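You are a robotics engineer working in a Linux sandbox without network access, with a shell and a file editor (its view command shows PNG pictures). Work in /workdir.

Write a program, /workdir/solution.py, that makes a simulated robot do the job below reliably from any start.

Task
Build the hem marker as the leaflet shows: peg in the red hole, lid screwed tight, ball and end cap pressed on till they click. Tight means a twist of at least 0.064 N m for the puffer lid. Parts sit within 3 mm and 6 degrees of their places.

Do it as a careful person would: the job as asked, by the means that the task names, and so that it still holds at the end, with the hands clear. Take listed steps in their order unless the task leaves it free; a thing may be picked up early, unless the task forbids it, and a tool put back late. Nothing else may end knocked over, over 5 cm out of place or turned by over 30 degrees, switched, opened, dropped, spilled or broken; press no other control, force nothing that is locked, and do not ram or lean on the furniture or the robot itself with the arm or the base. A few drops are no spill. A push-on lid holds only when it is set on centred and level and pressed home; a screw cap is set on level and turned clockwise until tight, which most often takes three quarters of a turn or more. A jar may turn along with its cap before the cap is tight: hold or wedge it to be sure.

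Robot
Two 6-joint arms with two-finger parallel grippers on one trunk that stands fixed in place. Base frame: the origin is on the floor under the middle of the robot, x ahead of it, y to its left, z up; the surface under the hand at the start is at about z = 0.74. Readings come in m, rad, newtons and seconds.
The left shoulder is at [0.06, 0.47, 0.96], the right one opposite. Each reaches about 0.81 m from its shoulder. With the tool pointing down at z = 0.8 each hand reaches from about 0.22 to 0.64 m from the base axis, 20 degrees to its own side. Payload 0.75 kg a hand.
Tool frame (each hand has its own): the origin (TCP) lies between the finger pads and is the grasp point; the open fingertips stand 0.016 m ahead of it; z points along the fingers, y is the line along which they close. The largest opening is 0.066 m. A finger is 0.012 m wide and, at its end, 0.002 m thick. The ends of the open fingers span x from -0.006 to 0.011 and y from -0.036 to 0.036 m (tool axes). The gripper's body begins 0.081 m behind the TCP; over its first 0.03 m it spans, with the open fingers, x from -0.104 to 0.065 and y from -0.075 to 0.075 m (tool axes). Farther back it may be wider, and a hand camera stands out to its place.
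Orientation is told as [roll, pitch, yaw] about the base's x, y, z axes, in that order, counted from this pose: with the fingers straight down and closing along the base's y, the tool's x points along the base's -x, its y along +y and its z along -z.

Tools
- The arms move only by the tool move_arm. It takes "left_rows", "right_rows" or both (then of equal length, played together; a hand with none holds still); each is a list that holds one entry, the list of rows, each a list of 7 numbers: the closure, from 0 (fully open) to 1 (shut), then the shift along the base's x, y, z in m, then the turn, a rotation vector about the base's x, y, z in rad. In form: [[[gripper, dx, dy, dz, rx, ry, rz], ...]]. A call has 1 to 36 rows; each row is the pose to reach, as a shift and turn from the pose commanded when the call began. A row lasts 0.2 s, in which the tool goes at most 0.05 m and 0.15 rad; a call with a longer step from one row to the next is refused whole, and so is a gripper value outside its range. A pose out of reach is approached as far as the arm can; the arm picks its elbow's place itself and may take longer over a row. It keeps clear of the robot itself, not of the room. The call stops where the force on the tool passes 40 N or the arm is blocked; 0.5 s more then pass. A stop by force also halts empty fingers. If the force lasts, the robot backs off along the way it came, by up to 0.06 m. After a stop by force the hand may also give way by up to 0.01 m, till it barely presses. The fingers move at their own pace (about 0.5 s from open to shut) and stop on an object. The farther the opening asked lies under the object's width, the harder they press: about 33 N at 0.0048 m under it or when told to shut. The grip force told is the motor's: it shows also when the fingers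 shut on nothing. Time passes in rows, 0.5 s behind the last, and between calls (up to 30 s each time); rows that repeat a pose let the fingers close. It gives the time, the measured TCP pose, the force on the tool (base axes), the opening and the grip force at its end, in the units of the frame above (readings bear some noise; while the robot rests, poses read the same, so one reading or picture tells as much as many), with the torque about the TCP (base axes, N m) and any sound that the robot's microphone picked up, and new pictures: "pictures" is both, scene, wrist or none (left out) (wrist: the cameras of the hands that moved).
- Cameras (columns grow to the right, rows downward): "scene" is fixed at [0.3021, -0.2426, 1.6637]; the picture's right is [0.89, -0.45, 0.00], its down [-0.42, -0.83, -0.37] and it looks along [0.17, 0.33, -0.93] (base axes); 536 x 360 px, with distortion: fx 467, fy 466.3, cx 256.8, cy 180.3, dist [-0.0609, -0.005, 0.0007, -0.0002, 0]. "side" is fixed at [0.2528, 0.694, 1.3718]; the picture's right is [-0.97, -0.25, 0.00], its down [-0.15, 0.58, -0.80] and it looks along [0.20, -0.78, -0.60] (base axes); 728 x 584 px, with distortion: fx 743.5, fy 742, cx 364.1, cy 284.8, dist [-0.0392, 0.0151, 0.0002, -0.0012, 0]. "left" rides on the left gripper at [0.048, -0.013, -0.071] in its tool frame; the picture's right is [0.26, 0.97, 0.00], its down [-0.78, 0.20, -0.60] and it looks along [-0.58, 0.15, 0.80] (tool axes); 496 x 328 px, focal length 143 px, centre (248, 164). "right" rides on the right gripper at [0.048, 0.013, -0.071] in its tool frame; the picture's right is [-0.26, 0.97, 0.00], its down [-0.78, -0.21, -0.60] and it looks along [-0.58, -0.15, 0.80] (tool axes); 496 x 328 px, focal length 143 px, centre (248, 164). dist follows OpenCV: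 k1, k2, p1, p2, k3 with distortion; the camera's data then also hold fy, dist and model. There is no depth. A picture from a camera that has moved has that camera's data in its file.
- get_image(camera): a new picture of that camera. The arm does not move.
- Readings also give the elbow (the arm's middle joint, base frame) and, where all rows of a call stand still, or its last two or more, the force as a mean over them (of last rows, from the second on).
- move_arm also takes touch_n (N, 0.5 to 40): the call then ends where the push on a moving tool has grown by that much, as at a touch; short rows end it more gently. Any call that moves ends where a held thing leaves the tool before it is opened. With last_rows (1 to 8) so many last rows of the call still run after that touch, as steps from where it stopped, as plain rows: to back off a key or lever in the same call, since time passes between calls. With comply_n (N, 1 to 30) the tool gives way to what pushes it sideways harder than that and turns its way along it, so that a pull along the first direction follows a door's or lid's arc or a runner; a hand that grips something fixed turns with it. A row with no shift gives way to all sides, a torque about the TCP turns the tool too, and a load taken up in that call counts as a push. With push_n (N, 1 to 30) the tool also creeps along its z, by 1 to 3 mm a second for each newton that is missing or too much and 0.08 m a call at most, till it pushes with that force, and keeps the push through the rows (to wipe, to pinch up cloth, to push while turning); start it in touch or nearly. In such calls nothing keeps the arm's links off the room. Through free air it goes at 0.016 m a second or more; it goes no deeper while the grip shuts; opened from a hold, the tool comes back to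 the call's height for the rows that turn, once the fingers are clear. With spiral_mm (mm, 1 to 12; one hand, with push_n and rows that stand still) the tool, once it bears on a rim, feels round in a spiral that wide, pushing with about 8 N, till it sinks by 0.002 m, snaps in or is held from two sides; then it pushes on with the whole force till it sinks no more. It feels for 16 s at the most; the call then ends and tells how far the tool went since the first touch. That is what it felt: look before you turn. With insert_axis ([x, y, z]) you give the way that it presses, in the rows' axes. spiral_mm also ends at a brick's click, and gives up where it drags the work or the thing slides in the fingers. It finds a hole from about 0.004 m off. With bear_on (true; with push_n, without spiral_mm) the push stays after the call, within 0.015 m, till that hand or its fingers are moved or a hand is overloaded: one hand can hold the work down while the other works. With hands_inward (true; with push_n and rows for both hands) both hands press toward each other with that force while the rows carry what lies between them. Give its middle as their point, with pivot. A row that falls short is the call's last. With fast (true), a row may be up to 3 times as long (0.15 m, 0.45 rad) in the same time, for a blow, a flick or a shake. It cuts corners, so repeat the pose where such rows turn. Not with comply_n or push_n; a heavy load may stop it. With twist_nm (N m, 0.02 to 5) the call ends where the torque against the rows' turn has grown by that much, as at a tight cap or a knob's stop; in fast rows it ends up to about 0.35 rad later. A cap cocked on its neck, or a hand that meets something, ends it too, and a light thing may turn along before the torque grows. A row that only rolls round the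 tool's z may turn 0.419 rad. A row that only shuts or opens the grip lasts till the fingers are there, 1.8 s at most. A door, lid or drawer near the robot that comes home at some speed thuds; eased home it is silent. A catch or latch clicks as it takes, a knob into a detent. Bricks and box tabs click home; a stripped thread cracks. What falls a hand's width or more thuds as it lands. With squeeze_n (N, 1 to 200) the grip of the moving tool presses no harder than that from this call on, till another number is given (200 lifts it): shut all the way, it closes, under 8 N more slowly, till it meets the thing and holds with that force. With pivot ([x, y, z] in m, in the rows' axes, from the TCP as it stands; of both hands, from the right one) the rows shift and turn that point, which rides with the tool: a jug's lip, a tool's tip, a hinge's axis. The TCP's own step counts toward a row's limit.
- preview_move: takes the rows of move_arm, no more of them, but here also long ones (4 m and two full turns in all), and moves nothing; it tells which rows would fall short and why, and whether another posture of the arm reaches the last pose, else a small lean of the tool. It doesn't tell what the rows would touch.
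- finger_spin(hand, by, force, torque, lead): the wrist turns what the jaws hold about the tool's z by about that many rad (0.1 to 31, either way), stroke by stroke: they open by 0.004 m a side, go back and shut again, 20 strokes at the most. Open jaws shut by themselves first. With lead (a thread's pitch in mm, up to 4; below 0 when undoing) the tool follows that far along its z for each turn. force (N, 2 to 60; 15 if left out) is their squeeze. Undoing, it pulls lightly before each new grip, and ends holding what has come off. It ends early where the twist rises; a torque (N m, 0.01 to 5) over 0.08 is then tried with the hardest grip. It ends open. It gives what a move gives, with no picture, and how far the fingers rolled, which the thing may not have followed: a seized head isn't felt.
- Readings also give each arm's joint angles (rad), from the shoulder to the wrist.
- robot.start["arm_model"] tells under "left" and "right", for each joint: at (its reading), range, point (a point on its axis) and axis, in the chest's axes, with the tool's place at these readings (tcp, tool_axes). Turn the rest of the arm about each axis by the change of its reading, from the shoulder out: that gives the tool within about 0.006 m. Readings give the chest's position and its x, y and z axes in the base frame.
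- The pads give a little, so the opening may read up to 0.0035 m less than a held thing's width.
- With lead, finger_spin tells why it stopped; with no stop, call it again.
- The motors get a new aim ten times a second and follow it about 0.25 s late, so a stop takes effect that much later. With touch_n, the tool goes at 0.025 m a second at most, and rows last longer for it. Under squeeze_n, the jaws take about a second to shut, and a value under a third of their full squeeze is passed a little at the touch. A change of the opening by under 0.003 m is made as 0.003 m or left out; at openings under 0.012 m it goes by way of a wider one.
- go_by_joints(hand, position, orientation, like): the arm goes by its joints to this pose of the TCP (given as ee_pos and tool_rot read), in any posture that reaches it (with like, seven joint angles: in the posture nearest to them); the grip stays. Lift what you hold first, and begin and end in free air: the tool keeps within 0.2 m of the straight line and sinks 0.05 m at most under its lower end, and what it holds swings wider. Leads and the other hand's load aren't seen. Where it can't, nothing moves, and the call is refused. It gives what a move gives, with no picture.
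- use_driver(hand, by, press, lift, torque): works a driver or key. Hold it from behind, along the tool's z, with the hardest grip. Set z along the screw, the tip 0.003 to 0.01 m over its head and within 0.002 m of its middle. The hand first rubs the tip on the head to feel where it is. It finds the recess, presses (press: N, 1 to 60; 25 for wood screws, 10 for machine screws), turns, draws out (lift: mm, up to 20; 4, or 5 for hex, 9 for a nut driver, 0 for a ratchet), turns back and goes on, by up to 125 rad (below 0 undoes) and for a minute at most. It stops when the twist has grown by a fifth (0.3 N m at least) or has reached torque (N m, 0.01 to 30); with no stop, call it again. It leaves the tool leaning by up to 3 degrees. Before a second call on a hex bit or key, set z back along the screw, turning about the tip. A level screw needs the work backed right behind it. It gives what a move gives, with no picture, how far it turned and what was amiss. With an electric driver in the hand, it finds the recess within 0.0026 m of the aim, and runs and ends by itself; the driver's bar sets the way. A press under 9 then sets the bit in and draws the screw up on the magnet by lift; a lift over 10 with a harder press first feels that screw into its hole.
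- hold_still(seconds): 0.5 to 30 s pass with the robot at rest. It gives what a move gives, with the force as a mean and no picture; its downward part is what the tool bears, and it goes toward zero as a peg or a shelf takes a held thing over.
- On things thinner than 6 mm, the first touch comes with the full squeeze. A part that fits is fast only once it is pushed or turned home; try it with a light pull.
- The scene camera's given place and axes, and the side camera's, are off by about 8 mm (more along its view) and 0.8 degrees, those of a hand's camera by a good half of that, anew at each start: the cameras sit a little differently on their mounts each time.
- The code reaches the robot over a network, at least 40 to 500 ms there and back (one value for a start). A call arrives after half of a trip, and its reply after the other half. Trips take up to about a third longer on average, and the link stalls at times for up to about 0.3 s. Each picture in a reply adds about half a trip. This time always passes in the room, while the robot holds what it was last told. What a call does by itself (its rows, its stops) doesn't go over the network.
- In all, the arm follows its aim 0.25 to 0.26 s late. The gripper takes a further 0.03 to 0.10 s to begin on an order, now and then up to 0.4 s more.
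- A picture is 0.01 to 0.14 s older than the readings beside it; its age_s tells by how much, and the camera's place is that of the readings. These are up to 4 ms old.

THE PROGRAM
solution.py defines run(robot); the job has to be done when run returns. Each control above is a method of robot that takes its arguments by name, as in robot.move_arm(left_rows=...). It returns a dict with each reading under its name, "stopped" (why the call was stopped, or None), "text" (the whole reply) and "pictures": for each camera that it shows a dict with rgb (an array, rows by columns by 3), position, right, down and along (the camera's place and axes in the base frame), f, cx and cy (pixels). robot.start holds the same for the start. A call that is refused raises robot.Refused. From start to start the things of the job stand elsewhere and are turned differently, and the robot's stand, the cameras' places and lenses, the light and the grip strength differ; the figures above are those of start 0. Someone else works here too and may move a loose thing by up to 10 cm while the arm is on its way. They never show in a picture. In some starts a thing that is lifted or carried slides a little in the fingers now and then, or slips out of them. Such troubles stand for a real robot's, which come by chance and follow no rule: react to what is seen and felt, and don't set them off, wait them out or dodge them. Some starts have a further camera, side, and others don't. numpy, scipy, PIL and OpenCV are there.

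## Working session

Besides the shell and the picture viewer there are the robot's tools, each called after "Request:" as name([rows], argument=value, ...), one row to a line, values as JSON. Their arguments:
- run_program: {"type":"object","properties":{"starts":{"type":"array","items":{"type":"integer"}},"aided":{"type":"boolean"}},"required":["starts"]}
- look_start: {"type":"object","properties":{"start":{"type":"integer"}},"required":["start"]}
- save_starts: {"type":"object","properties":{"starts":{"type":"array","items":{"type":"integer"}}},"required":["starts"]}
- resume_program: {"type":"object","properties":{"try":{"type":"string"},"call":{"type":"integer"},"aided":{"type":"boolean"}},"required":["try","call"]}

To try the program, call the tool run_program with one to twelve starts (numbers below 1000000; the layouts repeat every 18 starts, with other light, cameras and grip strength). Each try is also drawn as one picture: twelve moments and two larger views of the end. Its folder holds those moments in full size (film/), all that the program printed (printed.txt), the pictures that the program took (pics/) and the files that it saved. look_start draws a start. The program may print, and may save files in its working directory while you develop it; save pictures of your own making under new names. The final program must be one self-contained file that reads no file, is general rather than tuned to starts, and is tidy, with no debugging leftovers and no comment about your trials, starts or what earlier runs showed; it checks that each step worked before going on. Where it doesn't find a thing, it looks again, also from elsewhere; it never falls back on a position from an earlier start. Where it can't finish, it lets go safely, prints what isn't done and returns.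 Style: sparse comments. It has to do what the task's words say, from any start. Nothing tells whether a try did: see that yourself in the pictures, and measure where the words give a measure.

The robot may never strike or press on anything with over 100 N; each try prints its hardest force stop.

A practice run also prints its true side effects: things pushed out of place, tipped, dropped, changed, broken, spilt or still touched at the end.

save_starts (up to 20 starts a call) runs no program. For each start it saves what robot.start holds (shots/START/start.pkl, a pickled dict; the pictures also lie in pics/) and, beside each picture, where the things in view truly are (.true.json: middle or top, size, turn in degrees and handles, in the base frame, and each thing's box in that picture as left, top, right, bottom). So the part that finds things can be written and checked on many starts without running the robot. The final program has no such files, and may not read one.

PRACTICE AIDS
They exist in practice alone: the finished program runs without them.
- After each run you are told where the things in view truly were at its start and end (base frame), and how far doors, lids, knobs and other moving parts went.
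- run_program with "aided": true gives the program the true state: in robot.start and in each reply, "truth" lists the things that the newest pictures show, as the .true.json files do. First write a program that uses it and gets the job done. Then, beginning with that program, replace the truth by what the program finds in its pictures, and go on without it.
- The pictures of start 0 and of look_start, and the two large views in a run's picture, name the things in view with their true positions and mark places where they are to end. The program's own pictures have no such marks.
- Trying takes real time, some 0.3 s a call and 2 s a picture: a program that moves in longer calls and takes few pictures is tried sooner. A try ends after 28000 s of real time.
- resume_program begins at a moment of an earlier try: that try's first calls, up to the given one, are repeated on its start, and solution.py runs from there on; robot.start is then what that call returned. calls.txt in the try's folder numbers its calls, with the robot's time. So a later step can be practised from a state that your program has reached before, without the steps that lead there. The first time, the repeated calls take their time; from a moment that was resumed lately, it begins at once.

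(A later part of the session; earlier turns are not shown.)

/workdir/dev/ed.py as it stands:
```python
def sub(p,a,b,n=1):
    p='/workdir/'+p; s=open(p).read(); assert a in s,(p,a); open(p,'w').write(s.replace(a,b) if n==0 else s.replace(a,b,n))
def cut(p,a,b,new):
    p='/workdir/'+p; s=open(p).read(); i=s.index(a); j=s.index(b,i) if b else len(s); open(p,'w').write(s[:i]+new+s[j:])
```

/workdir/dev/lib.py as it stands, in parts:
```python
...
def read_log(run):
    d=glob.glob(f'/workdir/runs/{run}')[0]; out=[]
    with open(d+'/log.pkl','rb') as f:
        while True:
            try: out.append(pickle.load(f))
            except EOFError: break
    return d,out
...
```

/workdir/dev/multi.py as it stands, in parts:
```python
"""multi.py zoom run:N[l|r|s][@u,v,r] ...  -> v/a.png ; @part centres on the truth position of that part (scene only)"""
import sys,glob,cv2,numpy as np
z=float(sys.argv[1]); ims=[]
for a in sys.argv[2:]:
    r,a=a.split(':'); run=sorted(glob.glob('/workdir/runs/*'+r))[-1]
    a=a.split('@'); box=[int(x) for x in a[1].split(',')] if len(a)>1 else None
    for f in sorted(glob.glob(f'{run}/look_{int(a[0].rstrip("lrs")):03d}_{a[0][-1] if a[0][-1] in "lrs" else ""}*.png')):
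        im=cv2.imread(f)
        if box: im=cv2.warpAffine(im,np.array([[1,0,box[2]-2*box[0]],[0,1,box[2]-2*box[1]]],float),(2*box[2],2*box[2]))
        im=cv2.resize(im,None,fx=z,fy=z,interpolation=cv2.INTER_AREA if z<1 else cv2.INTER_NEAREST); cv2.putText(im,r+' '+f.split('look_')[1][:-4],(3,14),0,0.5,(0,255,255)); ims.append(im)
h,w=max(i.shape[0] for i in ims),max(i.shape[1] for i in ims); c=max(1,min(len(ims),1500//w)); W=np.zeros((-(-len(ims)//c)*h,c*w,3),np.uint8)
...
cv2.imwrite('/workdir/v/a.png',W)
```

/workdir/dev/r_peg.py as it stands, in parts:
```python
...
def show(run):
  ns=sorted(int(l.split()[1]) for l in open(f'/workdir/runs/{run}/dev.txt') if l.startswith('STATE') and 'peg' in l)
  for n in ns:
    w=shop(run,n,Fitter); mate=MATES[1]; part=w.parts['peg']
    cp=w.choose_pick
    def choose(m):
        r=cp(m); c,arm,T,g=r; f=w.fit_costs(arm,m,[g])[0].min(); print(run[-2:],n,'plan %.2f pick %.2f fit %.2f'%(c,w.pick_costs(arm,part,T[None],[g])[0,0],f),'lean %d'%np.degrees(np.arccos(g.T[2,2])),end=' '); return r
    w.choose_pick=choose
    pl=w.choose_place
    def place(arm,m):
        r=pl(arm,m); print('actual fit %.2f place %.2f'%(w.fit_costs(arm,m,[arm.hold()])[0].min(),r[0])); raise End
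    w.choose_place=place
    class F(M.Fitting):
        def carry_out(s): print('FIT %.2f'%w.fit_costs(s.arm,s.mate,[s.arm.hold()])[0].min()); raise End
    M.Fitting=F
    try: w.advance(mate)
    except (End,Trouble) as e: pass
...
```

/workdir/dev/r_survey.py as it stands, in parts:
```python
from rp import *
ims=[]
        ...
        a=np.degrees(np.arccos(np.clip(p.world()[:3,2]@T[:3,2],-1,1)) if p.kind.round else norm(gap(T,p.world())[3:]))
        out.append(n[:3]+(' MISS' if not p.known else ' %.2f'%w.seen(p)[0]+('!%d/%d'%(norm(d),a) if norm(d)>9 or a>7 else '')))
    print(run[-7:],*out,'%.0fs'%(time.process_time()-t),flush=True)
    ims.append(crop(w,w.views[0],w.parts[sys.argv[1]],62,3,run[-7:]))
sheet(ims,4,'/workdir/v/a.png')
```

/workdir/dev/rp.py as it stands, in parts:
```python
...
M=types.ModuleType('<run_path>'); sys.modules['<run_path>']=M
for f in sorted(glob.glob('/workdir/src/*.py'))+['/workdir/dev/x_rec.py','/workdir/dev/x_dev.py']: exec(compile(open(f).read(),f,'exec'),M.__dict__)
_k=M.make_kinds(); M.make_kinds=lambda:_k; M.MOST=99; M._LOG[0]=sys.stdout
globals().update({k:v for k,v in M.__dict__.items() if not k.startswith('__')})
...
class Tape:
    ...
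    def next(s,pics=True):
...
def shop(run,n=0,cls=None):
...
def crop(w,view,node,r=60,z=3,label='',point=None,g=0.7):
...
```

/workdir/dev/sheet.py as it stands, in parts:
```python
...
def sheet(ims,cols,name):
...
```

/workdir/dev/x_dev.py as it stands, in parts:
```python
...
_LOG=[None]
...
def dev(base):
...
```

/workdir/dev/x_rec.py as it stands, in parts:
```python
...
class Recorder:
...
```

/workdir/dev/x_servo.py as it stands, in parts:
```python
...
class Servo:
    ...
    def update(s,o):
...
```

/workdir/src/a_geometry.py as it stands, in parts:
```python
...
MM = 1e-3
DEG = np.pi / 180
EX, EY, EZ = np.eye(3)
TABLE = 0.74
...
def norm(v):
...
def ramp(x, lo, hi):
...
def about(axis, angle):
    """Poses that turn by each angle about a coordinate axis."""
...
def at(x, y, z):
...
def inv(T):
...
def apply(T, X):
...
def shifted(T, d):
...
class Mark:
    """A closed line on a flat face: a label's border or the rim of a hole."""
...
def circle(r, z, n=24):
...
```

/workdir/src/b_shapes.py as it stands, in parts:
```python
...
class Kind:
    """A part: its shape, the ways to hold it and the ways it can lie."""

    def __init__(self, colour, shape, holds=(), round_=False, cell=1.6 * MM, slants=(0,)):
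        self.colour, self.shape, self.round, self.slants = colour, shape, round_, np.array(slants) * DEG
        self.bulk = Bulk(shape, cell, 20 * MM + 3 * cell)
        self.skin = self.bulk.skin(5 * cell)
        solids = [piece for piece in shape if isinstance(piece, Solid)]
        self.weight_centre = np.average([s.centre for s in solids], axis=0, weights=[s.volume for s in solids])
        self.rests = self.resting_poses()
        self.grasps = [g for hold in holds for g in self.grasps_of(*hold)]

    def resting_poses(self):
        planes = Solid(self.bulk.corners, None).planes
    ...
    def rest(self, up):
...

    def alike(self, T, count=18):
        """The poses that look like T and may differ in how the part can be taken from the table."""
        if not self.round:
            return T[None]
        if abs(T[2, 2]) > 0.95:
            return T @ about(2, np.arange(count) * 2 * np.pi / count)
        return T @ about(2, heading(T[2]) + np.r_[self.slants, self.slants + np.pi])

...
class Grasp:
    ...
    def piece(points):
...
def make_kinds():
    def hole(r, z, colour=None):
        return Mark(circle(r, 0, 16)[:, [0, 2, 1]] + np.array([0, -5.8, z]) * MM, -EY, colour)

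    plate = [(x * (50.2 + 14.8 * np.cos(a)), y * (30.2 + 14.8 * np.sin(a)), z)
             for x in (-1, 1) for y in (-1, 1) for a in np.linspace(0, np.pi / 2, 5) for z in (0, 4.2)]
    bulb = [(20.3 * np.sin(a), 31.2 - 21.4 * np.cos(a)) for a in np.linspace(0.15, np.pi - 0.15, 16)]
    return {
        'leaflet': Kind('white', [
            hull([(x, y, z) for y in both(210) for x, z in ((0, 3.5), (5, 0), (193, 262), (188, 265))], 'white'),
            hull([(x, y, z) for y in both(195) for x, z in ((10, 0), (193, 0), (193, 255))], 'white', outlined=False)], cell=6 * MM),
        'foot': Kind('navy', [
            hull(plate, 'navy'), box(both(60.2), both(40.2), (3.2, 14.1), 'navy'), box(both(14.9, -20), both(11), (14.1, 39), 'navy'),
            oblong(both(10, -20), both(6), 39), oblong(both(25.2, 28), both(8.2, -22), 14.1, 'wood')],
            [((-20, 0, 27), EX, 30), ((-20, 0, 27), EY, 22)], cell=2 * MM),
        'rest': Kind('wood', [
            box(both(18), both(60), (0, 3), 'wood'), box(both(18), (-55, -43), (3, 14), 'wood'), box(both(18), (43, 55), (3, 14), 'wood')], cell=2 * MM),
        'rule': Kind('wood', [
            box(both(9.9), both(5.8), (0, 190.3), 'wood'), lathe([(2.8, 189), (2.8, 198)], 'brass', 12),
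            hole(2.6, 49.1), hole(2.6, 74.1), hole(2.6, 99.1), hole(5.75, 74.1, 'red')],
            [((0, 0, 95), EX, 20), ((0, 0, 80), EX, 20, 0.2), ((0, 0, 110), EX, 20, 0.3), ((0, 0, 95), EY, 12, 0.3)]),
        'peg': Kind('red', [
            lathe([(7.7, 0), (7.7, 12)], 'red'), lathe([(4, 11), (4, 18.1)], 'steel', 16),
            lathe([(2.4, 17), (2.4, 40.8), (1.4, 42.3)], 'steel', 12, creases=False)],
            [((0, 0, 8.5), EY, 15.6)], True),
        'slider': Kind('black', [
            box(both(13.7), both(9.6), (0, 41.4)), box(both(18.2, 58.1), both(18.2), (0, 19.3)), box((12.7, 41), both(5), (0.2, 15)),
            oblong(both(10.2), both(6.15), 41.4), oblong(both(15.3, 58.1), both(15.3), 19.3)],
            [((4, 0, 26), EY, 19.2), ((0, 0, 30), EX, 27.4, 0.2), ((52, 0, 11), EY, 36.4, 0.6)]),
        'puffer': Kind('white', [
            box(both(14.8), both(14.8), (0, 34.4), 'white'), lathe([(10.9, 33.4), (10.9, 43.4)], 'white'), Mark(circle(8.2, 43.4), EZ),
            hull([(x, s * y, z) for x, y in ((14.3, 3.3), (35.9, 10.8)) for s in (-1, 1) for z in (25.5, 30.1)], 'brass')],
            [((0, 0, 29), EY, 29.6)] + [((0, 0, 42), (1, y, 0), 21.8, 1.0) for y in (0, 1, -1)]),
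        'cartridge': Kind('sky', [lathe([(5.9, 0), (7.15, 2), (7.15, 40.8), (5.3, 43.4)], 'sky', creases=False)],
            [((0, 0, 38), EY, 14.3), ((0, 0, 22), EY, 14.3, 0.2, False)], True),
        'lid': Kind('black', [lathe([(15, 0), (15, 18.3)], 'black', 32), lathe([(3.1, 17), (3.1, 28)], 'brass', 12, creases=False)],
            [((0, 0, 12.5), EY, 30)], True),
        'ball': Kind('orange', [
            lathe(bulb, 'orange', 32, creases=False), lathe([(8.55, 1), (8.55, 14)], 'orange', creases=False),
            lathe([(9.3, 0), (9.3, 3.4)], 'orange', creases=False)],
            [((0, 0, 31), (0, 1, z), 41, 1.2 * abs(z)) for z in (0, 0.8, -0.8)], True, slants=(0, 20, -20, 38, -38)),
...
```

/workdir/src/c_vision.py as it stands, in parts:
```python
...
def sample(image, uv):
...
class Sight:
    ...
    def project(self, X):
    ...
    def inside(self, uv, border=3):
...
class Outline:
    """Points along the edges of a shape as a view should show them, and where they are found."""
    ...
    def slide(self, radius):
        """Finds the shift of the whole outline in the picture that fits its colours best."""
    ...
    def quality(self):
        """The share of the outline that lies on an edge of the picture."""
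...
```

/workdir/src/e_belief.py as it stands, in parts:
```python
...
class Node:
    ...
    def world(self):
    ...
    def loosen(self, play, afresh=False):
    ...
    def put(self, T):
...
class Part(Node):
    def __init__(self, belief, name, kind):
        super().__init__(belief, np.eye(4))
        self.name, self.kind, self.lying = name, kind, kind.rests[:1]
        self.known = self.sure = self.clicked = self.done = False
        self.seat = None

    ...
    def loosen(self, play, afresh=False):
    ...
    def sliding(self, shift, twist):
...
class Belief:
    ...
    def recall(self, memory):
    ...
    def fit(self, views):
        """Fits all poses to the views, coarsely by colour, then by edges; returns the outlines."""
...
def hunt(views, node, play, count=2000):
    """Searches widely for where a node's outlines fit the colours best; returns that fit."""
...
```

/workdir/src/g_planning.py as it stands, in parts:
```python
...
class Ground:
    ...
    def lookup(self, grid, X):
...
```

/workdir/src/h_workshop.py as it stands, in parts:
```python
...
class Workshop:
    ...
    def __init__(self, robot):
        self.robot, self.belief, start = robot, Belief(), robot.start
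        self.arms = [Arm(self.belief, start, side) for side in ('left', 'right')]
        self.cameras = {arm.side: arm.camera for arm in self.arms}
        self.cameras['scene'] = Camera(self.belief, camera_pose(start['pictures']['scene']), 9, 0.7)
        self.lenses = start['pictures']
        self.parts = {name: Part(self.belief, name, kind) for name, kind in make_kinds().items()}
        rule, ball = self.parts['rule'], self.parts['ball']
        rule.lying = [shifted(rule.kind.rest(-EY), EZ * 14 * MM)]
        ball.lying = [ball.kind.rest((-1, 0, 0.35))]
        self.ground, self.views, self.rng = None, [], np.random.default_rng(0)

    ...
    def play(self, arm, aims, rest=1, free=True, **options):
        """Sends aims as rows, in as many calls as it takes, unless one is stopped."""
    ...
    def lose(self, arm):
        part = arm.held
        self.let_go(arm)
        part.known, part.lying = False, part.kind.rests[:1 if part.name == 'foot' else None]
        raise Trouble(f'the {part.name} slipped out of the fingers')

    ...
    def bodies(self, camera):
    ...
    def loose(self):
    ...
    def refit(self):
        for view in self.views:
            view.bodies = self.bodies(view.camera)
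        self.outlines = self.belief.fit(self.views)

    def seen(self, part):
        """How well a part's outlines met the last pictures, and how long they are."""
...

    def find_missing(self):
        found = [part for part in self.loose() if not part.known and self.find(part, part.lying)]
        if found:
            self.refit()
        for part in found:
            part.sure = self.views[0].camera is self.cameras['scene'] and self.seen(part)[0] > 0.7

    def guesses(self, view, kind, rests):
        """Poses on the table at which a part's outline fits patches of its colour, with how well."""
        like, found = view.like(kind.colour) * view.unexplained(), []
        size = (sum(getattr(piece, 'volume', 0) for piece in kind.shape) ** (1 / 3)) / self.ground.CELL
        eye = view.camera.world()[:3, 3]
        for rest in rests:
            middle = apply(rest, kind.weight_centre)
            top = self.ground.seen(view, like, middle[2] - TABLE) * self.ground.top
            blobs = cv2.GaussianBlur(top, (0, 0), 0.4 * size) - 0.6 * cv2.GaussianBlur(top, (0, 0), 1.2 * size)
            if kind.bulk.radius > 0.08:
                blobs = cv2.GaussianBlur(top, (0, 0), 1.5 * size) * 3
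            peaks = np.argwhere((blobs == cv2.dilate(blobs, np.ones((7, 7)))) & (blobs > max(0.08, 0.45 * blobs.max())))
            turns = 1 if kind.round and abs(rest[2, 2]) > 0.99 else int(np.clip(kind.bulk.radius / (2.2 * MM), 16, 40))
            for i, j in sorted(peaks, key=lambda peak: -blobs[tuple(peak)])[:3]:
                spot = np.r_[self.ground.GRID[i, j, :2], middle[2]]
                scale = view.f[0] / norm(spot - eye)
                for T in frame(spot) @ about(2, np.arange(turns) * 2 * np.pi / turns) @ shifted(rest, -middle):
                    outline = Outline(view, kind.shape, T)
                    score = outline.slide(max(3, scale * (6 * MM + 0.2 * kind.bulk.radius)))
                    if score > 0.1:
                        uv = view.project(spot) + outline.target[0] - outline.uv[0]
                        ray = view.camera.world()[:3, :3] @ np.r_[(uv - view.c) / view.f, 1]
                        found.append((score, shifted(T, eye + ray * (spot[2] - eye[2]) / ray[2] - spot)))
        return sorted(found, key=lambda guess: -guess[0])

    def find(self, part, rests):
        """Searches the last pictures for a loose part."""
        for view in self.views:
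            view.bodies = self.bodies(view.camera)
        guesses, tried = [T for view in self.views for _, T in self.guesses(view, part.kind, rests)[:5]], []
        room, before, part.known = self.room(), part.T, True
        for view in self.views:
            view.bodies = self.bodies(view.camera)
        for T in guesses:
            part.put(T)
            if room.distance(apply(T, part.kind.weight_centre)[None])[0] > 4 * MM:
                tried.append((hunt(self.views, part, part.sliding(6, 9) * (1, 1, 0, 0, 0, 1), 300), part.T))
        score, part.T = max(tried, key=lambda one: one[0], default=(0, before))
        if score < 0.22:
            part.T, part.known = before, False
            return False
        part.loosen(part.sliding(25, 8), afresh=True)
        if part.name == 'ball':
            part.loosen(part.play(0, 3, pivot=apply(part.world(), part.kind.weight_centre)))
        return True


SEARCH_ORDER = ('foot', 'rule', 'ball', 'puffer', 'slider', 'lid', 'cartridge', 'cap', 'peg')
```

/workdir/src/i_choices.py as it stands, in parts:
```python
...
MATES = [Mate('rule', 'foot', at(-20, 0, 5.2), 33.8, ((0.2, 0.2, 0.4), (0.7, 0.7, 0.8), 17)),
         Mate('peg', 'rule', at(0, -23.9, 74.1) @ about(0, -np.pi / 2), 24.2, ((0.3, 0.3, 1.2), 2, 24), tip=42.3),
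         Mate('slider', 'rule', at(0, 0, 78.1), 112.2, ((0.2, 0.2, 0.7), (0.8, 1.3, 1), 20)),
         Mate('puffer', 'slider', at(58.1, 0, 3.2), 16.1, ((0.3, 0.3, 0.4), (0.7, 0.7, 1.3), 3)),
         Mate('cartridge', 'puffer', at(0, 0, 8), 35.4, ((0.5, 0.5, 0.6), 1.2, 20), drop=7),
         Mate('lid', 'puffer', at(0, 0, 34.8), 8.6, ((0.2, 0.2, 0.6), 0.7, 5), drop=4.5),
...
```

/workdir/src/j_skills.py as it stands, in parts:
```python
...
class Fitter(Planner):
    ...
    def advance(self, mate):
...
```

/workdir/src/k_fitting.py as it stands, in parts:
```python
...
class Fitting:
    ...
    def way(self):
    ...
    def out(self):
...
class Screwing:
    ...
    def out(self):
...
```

```bash
cd /workdir/dev; cat > r_free.py <<'E'
from rp import *
import io
M._LOG[0]=io.StringIO()
name=sys.argv[1]; ims=[]; mate=next(m for m in MATES if m.name==name)
for run in sys.argv[2:]:
    n=max(int(l.split()[1]) for l in open(glob.glob(f'/workdir/runs/{run}/dev.txt')[0]) if l.startswith('STATE') and name in l)
    w=shop(run,n,Fitter)
    try: w.advance(mate)
    except (End,Trouble) as e: print(repr(e))
    p=w.parts[name]
    for v in w.views:
        o=[o for o in w.outlines if o.view is v and o.body.node is p]
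        ims.append(crop(w,v,p,45,4,run[-2:]+(' q%.2f/%d'%(o[0].quality(),o[0].weight.sum()) if o else '')))
sheet(ims,4,'/workdir/v/a.png')
E
python3 r_free.py peg 023_start19 023_start25 023_start21 023_start28
```

```text
(no output)
```

View /workdir/v/a.png

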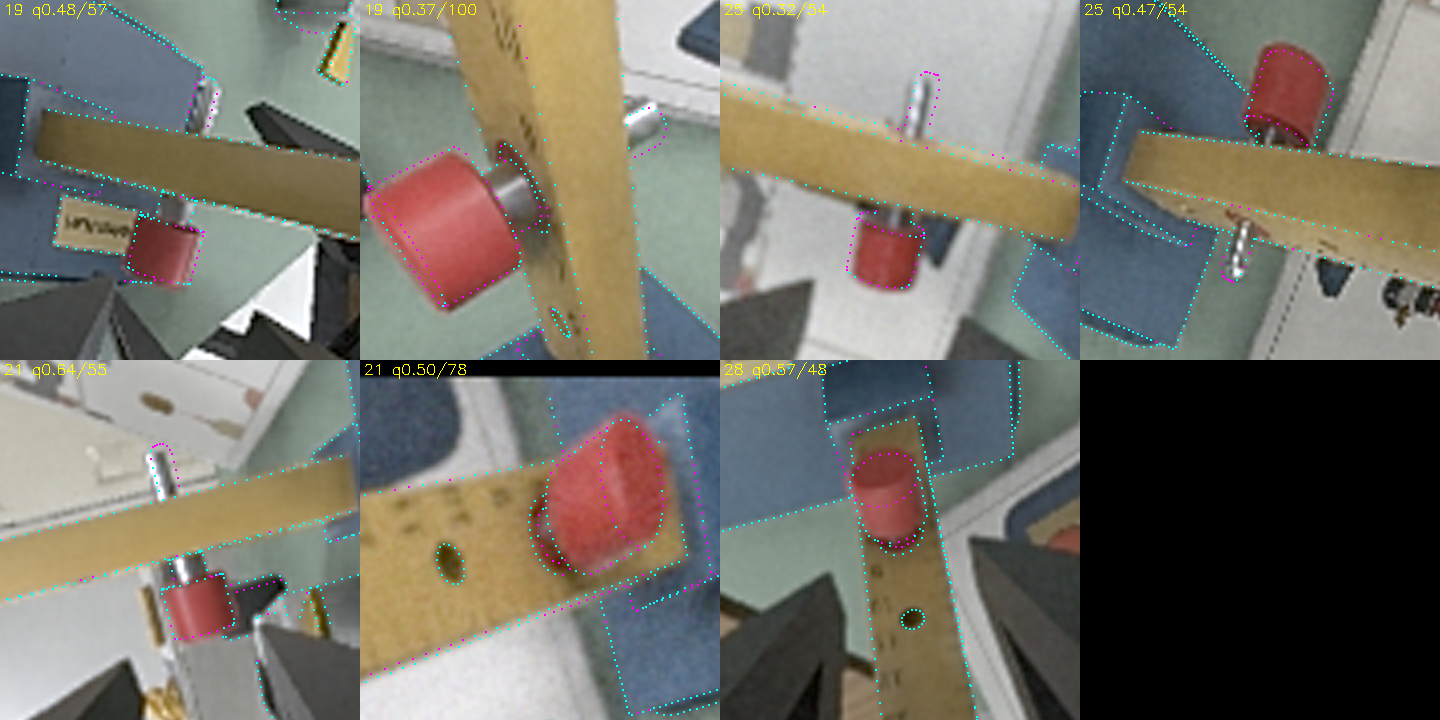

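```bash
cd /workdir; cat > dev/pegs.py <<'E'
import sys; sys.path.insert(0,'/workdir/dev'); from lib import *
for run in sorted(glob.glob('/workdir/runs/'+sys.argv[1])):
    d,L=read_log(os.path.basename(run)); T={}; last=None; out=[]
    marks={int(l.split()[1]):l.split()[2] for l in open(d+'/dev.txt') if l.startswith('STATE')}; st=''
    for n,m,kw,o in L:
        if n in marks and marks[n]!=st: st=marks[n]; out.append(st.upper()[:3])
        now={t['name']:t for t in o.get('truth') or []}; T.update(now)
        if 'height peg' in now and st not in('','rule'):
            p,r=T['height peg'],T['marker rule']; a=np.radians(r['yaw']); dd=(np.array(p['centre'])-r['centre'])*1e3
            y=-np.sin(a)*dd[0]+np.cos(a)*dd[1]; cur=(round(-y-2.7),p['tilt'])
            if np.hypot(*dd[:2])<14 and cur!=last: out.append('%d:%d/%d'%(n,*cur)); last=cur
    if last: print(os.path.basename(run),*out)
E
python3 dev/pegs.py '023*'; python3 dev/pegs.py '020*'
```

```text
023_start19 RUL PEG 176:1/90 179:2/90 180:1/85 SLI 205:0/85 208:1/85 211:2/85 212:2/84 217:1/84 221:2/86 PUF 245:1/85 248:2/85 252:1/85 CAR 277:2/85 283:3/85 284:2/86 LID 309:2/85 312:2/86 313:2/85 330:4/85 331:4/84 337:3/84 338:4/85 342:3/85 343:3/84 344:4/84 348:3/84 349:4/84 355:5/84 361:5/85 362:5/86 367:6/90 368:5/90 372:6/90 373:5/90 391:6/90 395:5/90 402:4/90 403:5/90 410:6/90 415:5/90 416:6/90 421:5/90 422:6/90 426:5/90 434:6/90 438:5/90 440:6/90 445:5/90 453:6/90 458:5/90 459:6/90 468:5/90 475:6/90 482:5/90 483:6/90 488:5/90 489:6/90 494:5/90 495:6/90 500:5/90 501:6/90 505:5/90 506:6/90 512:5/90 513:6/90 517:5/90 518:6/90 524:5/90 525:6/90 546:5/90 548:6/90 553:5/90 554:6/90 564:5/90 566:6/90 571:5/90 572:6/90 576:5/90 578:6/90 582:5/90 584:6/90 589:5/90 590:6/90 595:5/90 596:6/90 607:5/90 608:6/90 612:5/90
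023_start21 RUL PEG 154:1/89 158:1/86 SLI 187:1/85 193:1/86 196:1/87 199:2/88 201:2/87 208:2/88 217:2/87 218:2/85 223:2/86 230:2/85 238:3/86 239:2/86 248:2/85
023_start25 RUL PEG 146:2/90 150:2/85 SLI 178:2/86 179:1/86 180:1/85 183:1/84 186:2/85 188:2/84 189:1/84 194:2/84 195:1/84 196:2/86 PUF 238:2/84 CAR 275:2/85 278:2/84 LID 306:2/85 327:3/86 328:3/85 335:4/85 339:3/85 340:4/85 345:3/85 346:4/90 358:5/91 364:4/90 369:5/91 375:4/90 376:5/90 381:4/90 383:5/90 388:4/90 389:5/90 394:5/91 395:5/90 444:6/90 449:5/90 458:6/90 461:5/90 462:6/90 474:5/90 475:6/90 476:5/90 477:6/90 486:5/90 488:6/90 493:5/90 494:6/90 499:5/90 500:6/90 505:5/90 506:6/90 511:5/90 512:6/90 527:6/91 528:6/90 533:7/90 534:6/90 540:7/91 541:6/90 546:7/90 547:6/90 548:7/90 553:6/90 554:7/90 564:7/91 565:7/90 589:8/90 590:7/90 601:8/90 602:7/90 603:8/90 604:7/90 608:8/90 614:7/90 616:8/90 619:8/91 620:8/90 625:8/91 626:8/90 631:9/90 632:8/90 643:9/90 645:8/90 655:8/91 656:9/90 657:8/90 662:9/90 663:8/90 667:9/90 668:8/90 669:9/90 670:8/90 673:9/90 674:8/90 675:9/90 681:10/90 682:9/90 687:10/90 691:9/90 698:9/91 699:9/90 BAL 723:9/89 724:9/90 725:9/89 731:10/90 734:9/90 737:10/90 738:9/90 742:10/90 743:9/90 CAP 771:10/91 775:9/91 776:10/91 782:9/90
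023_start26 RUL PEG 128:2/90 131:1/90 132:1/85 SLI 158:1/86 161:1/85 165:0/85 167:1/85 170:1/84 174:1/85 PUF 218:1/86 220:2/86 CAR 250:3/86 251:2/86 LID 275:3/85 278:3/86 290:3/85 296:3/86 308:3/87 309:4/86 314:4/87 315:4/86 320:4/87 331:5/87 332:4/91 337:5/90 338:5/91 339:5/90 343:4/91 345:4/90 350:5/91 351:4/90 392:4/91 393:5/90 394:4/90 400:5/90 404:5/91 405:4/90 410:5/90 411:4/90 423:5/91 424:4/90 429:5/90 430:4/90 431:5/90 435:4/90 437:5/90 441:5/91 442:4/90 454:5/90 455:4/90 460:5/91 461:5/90 468:6/90 472:5/90 BAL 510:5/89 CAP 546:5/90 548:4/90 549:5/90 553:4/90 555:5/90 556:4/90 557:5/90
023_start28 RUL PEG 126:1/89 128:1/90 132:1/91 135:1/85 SLI
020_start13 ON 316:2/86 0 324:3/86 325:3/85 1 2 3 345:3/86 346:3/85 4 352:4/86 353:3/85 5 360:4/85 6 367:3/85 7 373:4/86 8 9 388:5/90 389:4/90 10 394:5/90 11 407:4/90 408:5/90 12 415:5/91 417:5/90 420:4/90 13 425:4/91 426:5/91 427:5/90 430:4/90 14 434:5/90 435:5/91 437:5/90 440:4/90 TIG
```

```bash
cd /workdir; python3 - <<'E'
import cv2,glob,numpy as np,sys
sys.path.insert(0,'dev')
fs=sorted(glob.glob('runs/023_start25/look_1[45]*')+glob.glob('runs/023_start26/look_5[12]*'))
print([f.split('/')[-1][5:-4] for f in fs])
E
python3 dev/multi.py 0.75 start25:153 start26:521 start26:135 
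```

```text
['141_left', '141_right', '145_left', '145_right', '148_left', '148_right', '153_left', '153_right', '158_scene', '516_left', '516_right', '521_left', '521_right', '526_scene', '528_left']
```

View /workdir/v/a.png

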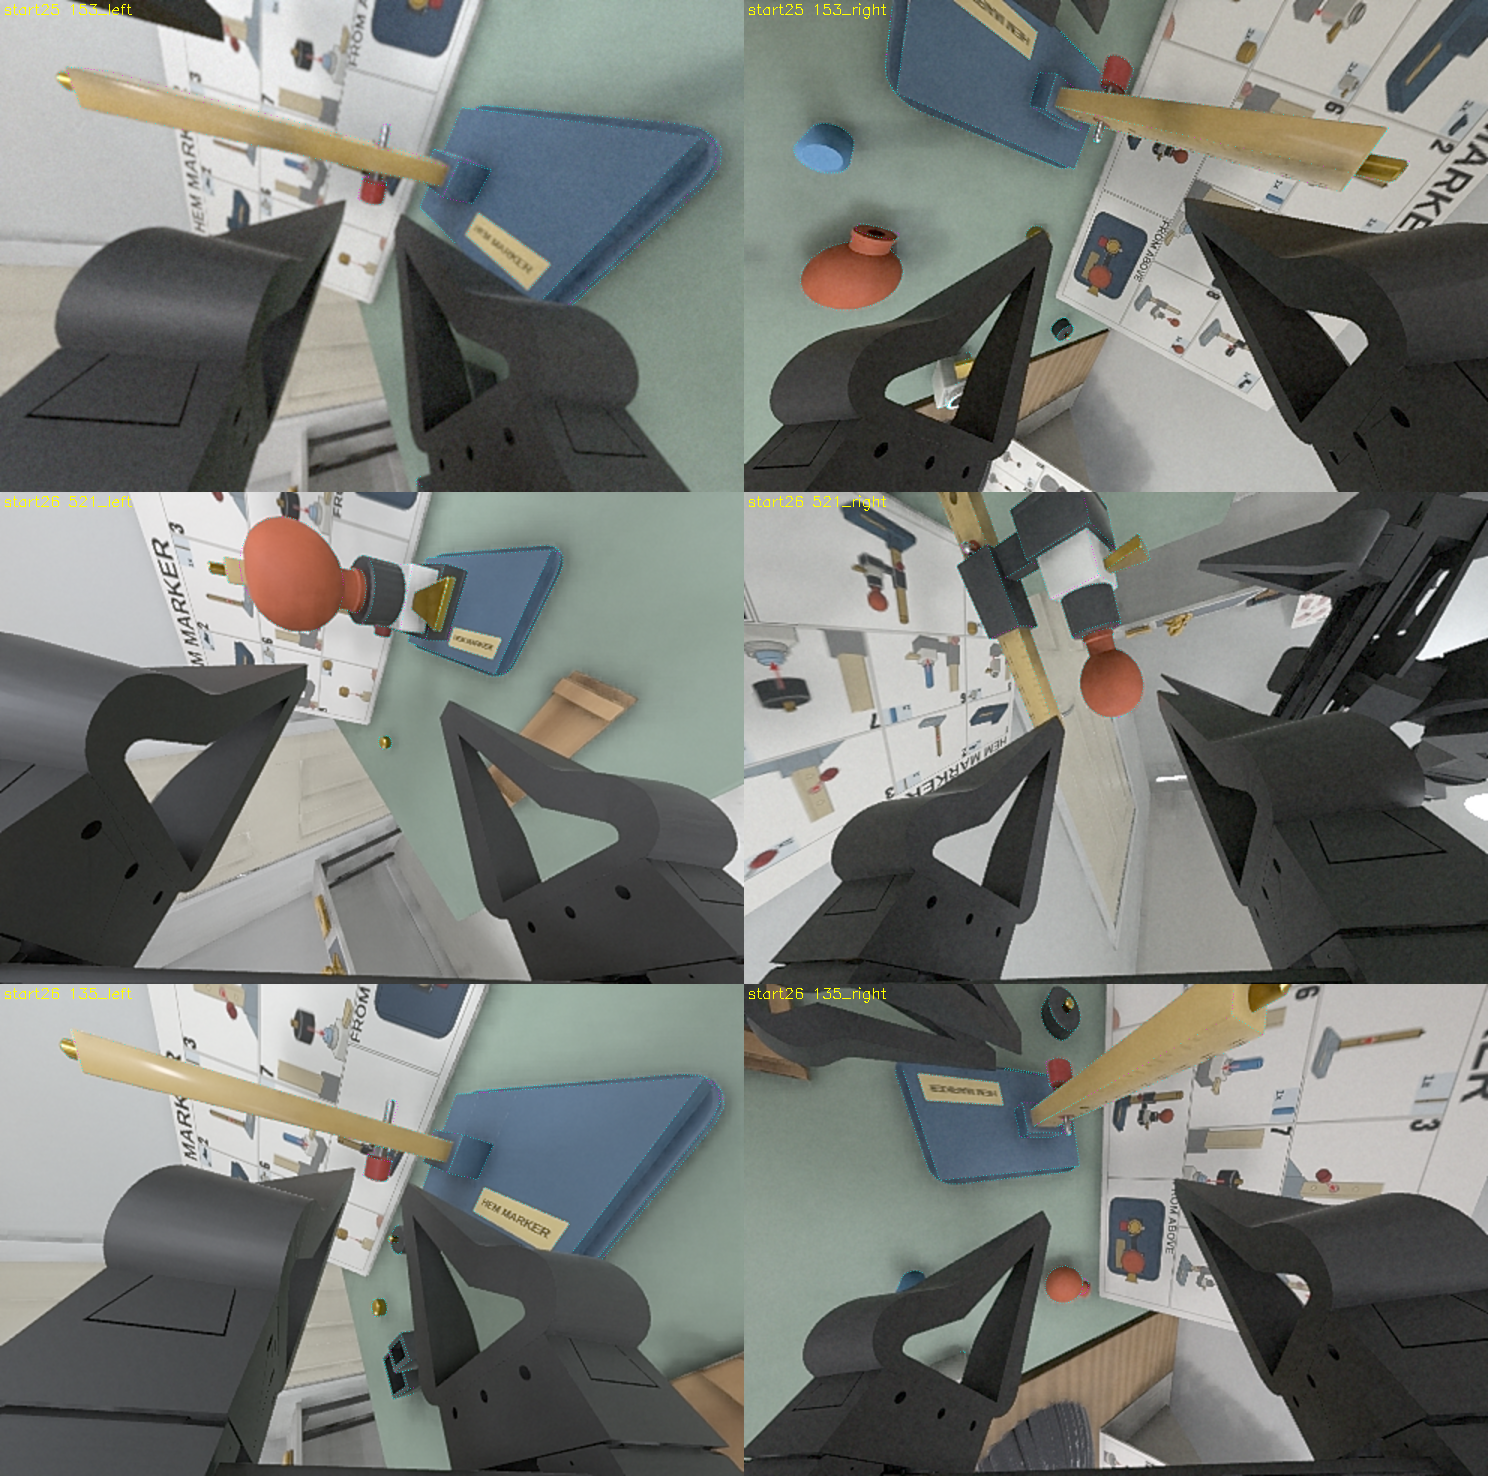

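```bash
cd /workdir/dev; cat > r_face.py <<'E'
from rp import *
import io
M._LOG[0]=io.StringIO()
best={1:[],-1:[]}
class W(Fitter):
    def look(s,*n):
        super().look(*n); T=s.parts['rule'].world()
        for v in s.views:
            e=apply(inv(T),v.camera.world()[:3,3])-[0,0,0.1]; side=int(np.sign(e[1])); x,z=np.meshgrid(np.arange(-14,14,0.2),np.arange(200,-5,-0.2))
            X=np.dstack([-side*x,np.full(x.shape,side*5.8),z])*1e-3; uv=v.project(apply(T,X))
            best[side].append((abs(e[1])/norm(e)**2*v.inside(uv).mean(),sample(v.rgb,uv).clip(0,255).astype(np.uint8)))
for run,names in (('023_start26',('peg','slider','cap')),('023_start25',('rule','peg','slider'))):
  for name in names:
    n=max(int(l.split()[1]) for l in open(f'/workdir/runs/{run}/dev.txt') if l.startswith('STATE') and name in l)
    w=shop(run,n,W)
    try: w.advance(next(m for m in MATES if m.name==name))
    except (End,Trouble) as e: print(repr(e))
ims=[im for s in(-1,1) for _,im in sorted(best[s],key=lambda x:-x[0])[:20:4]]
cv2.imwrite('/workdir/v/a.png',np.hstack(ims)[...,::-1])
E
python3 r_face.py
```

```text
(no output)
```

View /workdir/v/a.png

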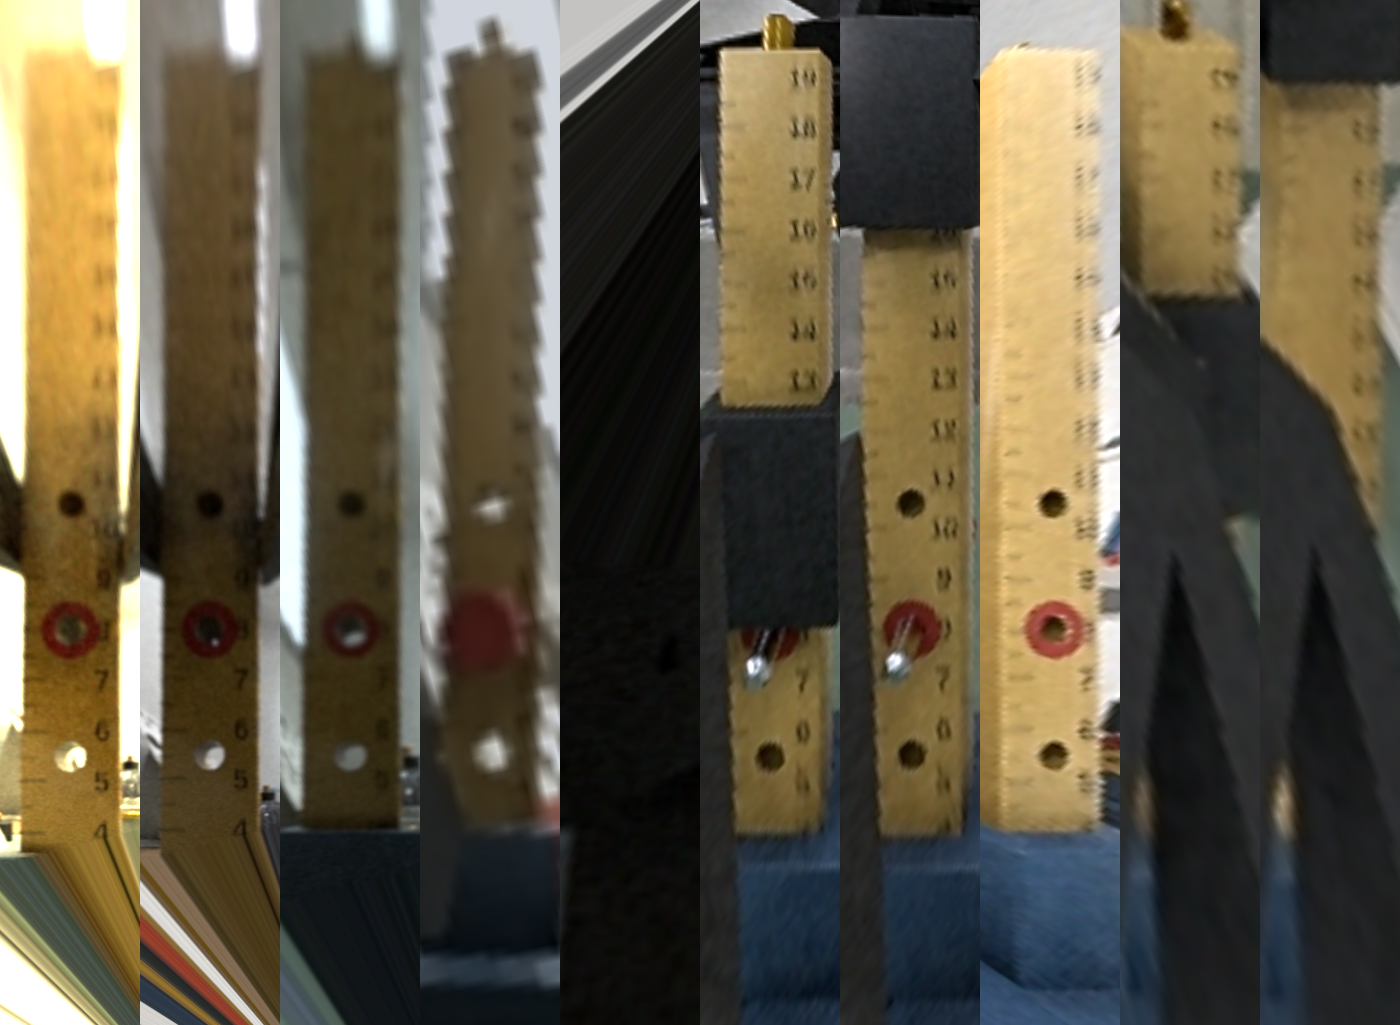

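```bash
cd /workdir
python3 - <<'E'
import sys; sys.path.insert(0,'dev')
from ed import *
p='src/b_shapes.py'
sub(p,'''    """A part: its shape, the ways to hold it and the ways it can lie."""

    def __init__(self, colour, shape, holds=(), round_=False, cell=1.6 * MM, slants=(0,)):
        self.colour, self.shape, self.round, self.slants = colour, shape, round_, np.array(slants) * DEG
''','''    """A part: its shape, the ways to hold it and to lie, and the twin poses that only its details tell apart."""

    def __init__(self, colour, shape, holds=(), round_=False, cell=1.6 * MM, slants=(0,), twins=()):
        self.colour, self.shape, self.round, self.slants = colour, shape, round_, np.array(slants) * DEG
        self.twins, self.details = twins, [piece for piece in shape if piece.colour not in (None, colour)]
''')
sub(p,'''    def hole(r, z, colour=None):
        return Mark(circle(r, 0, 16)[:, [0, 2, 1]] + np.array([0, -5.8, z]) * MM, -EY, colour)

''','''    holes = [Mark(circle(r, 0, 16)[:, [0, 2, 1]] + np.array([0, 5.8 * side, z]) * MM, side * EY, colour) for side in (-1, 1)
             for r, z, colour in ((2.6, 49.1, None), (2.6, 74.1, None), (2.6, 99.1, None), (5.75, 74.1, 'red'))]
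''')
sub(p,'''((-20, 0, 27), EY, 22)], cell=2 * MM),''','''((-20, 0, 27), EY, 22)], cell=2 * MM, twins=about(2, [np.pi])),''')
sub(p,''''brass', 12),
            hole(2.6, 49.1), hole(2.6, 74.1), hole(2.6, 99.1), hole(5.75, 74.1, 'red')],
            [((0, 0, 95), EX, 20), ((0, 0, 80), EX, 20, 0.2), ((0, 0, 110), EX, 20, 0.3), ((0, 0, 95), EY, 12, 0.3)]),''',''''brass', 12), *holes],
            [((0, 0, 95), EX, 20), ((0, 0, 80), EX, 20, 0.2), ((0, 0, 110), EX, 20, 0.3), ((0, 0, 95), EY, 12, 0.3)],
            twins=at(0, 0, 190.3) @ about(1, [np.pi])),''')
sub(p,'''[((0, 0, 8.5), EY, 15.6)], True),''','''[((0, 0, 8.5), EY, 15.6), ((0, 0, 6), EY, 15.6, 0.1)], True),''')
sub(p,'''for y in (0, 1, -1)]),''','''for y in (0, 1, -1)],
            twins=about(2, np.arange(1, 4) * np.pi / 2)),''')
p='src/e_belief.py'
sub(p,'''        self.name, self.kind, self.lying = name, kind, kind.rests[:1]
        self.known = self.sure = self.clicked = self.done = False
''','''        self.name, self.kind, self.lying, self.proof = name, kind, kind.rests[0], 0.0
        self.known = self.sure = self.clicked = self.done = False
''')
p='src/h_workshop.py'
sub(p,'''        rule.lying = [shifted(rule.kind.rest(-EY), EZ * 14 * MM)]
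        ball.lying = [ball.kind.rest((-1, 0, 0.35))]
''','''        rule.lying, ball.lying = shifted(rule.kind.rest(-EY), EZ * 14 * MM), ball.kind.rest((-1, 0, 0.35))
        rule.kind.rests = [rule.lying, rule.kind.rest(-EY), rule.kind.rest(EX)]
        self.parts['foot'].kind.rests = [self.parts['foot'].lying]
''')
sub(p,'''        part.known, part.lying = False, part.kind.rests[:1 if part.name == 'foot' else None]
        raise''','''        part.known, part.sure, part.lying = False, False, None
        raise''')
cut(p,'    def find_missing(self):','    def guesses(','''    def find_missing(self):
        found = [part for part in self.loose() if not part.known and self.find(part)]
        if any([self.turn_about(part) for part in self.loose() if part.known and len(part.kind.twins)]) or found:
            self.refit()
        for part in found:
            part.sure |= self.views[0].camera is self.cameras['scene'] and self.seen(part)[0] > 0.6

    def details(self, part, T):
        """How plainly the part's coloured details show where a pose puts them."""
        outlines = [Outline(view, part.kind.details, T) for view in self.views]
        return sum(outline.slide(4) * ramp(outline.weight.sum(), 0, 10) for outline in outlines)

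    def turn_about(self, part):
        """Takes a twin pose if the details show there rather than where they should."""
        if part.proof > 1.5:
            return False
        own, *twins = [self.details(part, T) for T in (part.T, *part.T @ part.kind.twins)]
        part.proof += own - max(twins)
        if part.proof > -0.15:
            return False
        part.T, part.proof = part.T @ part.kind.twins[np.argmax(twins)], -part.proof
        part.loosen(part.sliding(6, 3), afresh=True)
        return True

''')
cut(p,'    def find(self, part, rests):','SEARCH_ORDER =','''    def trials(self, part, poses):
        """Fits each pose that could lie on the table to the colours; returns the scores and poses."""
        room, kind, tried = self.room(without=[part]), part.kind, []
        for T in poses:
            middle, beside = apply(T, kind.weight_centre), room.beside(apply(T, kind.skin)).min()
            afloat = apply(T, kind.bulk.corners)[:, 2].min() > TABLE + 9 * MM and beside > 9 * MM and self.parts['rest'].known
            if self.ground.lookup(self.ground.inset, middle) > 6 * MM and room.beside(middle) > 0 and beside > -8 * MM and not afloat:
                part.put(T)
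                tried.append((hunt(self.views, part, part.sliding(6, 9) * (1, 1, 0, 0, 0, 1), 300), part.T))
        return tried

    def merit(self, part, T):
        """How well the edges and the details would fit."""
        memory = self.belief.memory()
        self.settle_on(part, T)
        self.refit()
        merit = self.seen(part)[0] + (0.5 * self.details(part, part.T) / len(self.views) if len(part.kind.twins) else 0)
        self.belief.recall(memory)
        return merit

    @staticmethod
    def settle_on(part, T):
        part.put(T)
        part.loosen(part.sliding(25, 8), afresh=True)
        if part.name == 'ball' or part.lying is None:
            part.loosen(part.play((0, 0, 1.5 * (part.name == 'rule')), 3, pivot=apply(T, part.kind.weight_centre)))

    def find(self, part):
        """Searches the last pictures for a loose part: where it was, lying as it lay, or lying in any way."""
        before, lying = part.T, [] if part.lying is None else [part.lying]
        for view in self.views:
            view.bodies = self.bodies(view.camera)
        known = self.views[0].bodies, part.known
        tried = []
        for rests, handicap in ((lying, 0), (part.kind.rests, 0.1 * len(lying))):
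            if max([score for score, _ in tried] + [0]) < 0.45:
                self.assume(part, False)
                poses = [T for view in self.views for _, T in self.guesses(view, part.kind, rests)[:3 + 2 * len(rests)]]
                self.assume(part, True)
                tried += [(score - handicap, T) for score, T in self.trials(part, poses + [before] * (rests is lying))]
        tried, rivals = sorted(tried, key=lambda one: -one[0]), []
        for score, T in tried:
            if score > max(0.22, tried[0][0] - 0.12) and all(part.kind.apart(T, other) for _, other in rivals):
                rivals.append((score, T))
        if len(rivals) > 1:
            rivals = sorted(rivals[:4], key=lambda one: -one[0] - self.merit(part, one[1]))
        part.T, part.known = before, bool(rivals)
        if rivals and part.kind.apart(rivals[0][1], before):
            self.settle_on(part, rivals[0][1])
            part.sure, part.proof = False, 0.0
        elif rivals:
            part.loosen(part.sliding(5, 4))
        return part.known

    def assume(self, part, known):
        part.known = known
        for view in self.views:
            view.bodies = self.bodies(view.camera)


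''')
sub(p,'''        for view in self.views:
            view.bodies = self.bodies(view.camera)
        known = self.views[0].bodies, part.known
        tried = []
''','''        tried = []
''')
p='src/b_shapes.py'
sub(p,'''    def alike(self''','''    def apart(self, A, B):
        """Whether two poses differ by more than a fit can bridge."""
        axes = (A - B)[:3, 2:3] if self.round else (A - B)[:3, :3]
        return norm(apply(A - B, self.bulk.centre)) > 7 * MM or norm(axes.T).max() > 0.3

    def alike(self''')
E
cd dev; sed -i 's/_k=M.make_kinds(); M.make_kinds=lambda:_k/_k=M.make_kinds(); import copy; M.make_kinds=lambda:{n:copy.copy(k) for n,k in _k.items()}/' rp.py
sed -i "s/if norm(d)>9 or a>7 else ''))/if norm(d)>12 or a>7 and n!='ball' or a>50 else '')+('p%.1f'%p.proof if len(p.kind.twins) else '')+('' if p.sure else '?'))/" r_survey.py; python3 r_survey.py rule
```

```text
start19 foo 0.94p1.7 rul 0.65p1.6 bal 0.95 puf 0.74p1.8 sli 0.78 lid 0.99 car 0.86 cap 0.96 peg 0.82 9s
start20 foo 0.96p2.0 rul 0.98p1.3 bal 0.97 puf 0.81p1.5 sli 0.79 lid 1.00 car 0.81 cap 0.96 peg 0.92 10s
start21 foo 0.94p1.9 rul 0.65p0.6 bal 0.99 puf 0.89p1.6 sli 0.87 lid 0.97 car 0.89 cap 0.96 peg 0.95 10s
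start22 foo 0.95p1.5 rul 0.98p1.1 bal 0.97 puf 0.90p1.8 sli 0.94 lid 0.99 car 0.92 cap 0.90 peg 0.85 12s
start23 foo 0.92p1.5 rul 0.68p1.1 bal 1.00 puf 0.86p1.6 sli 0.89 lid 0.98 car 0.84 cap 0.77 peg 0.78 10s
start24 foo 0.97p2.0 rul 0.66p0.9 bal 0.95 puf 0.85p2.1 sli 0.74 lid 0.99 car 0.89 cap 0.76 peg 0.96 9s
start25 foo 0.93p1.8 rul 0.98p1.6 bal 1.00 puf 0.85p1.9 sli 0.84 lid 0.99 car 0.60 cap 0.68 peg 0.77 15s
start26 foo 0.93p1.7 rul 0.97p0.9 bal 0.94 puf 0.84p1.9 sli 0.81 lid 0.97 car 0.86 cap 1.00 peg 0.89 8s
start28 foo 0.94p2.1 rul 0.97p1.9 bal 0.98 puf 0.87p1.7 sli 0.79 lid 0.97 car 0.62 cap 0.85 peg 0.97 10s
start29 foo 0.96p2.0 rul 0.99p0.3 bal 0.95 puf 0.72p2.0 sli 0.90 lid 0.99 car 0.79 cap 0.80 peg 0.83 14s
start30 foo 0.94p1.5 rul 0.85p1.0 bal 1.00 puf 0.85p2.2 sli 0.86 lid 0.99 car 0.86 cap 0.92 peg 0.77 9s
start31 foo 0.92p2.2 rul 0.76p1.5 bal 0.98 puf 0.87p2.2 sli 0.83 lid 0.99 car 1.00 cap 0.79 peg 0.80 15s
```

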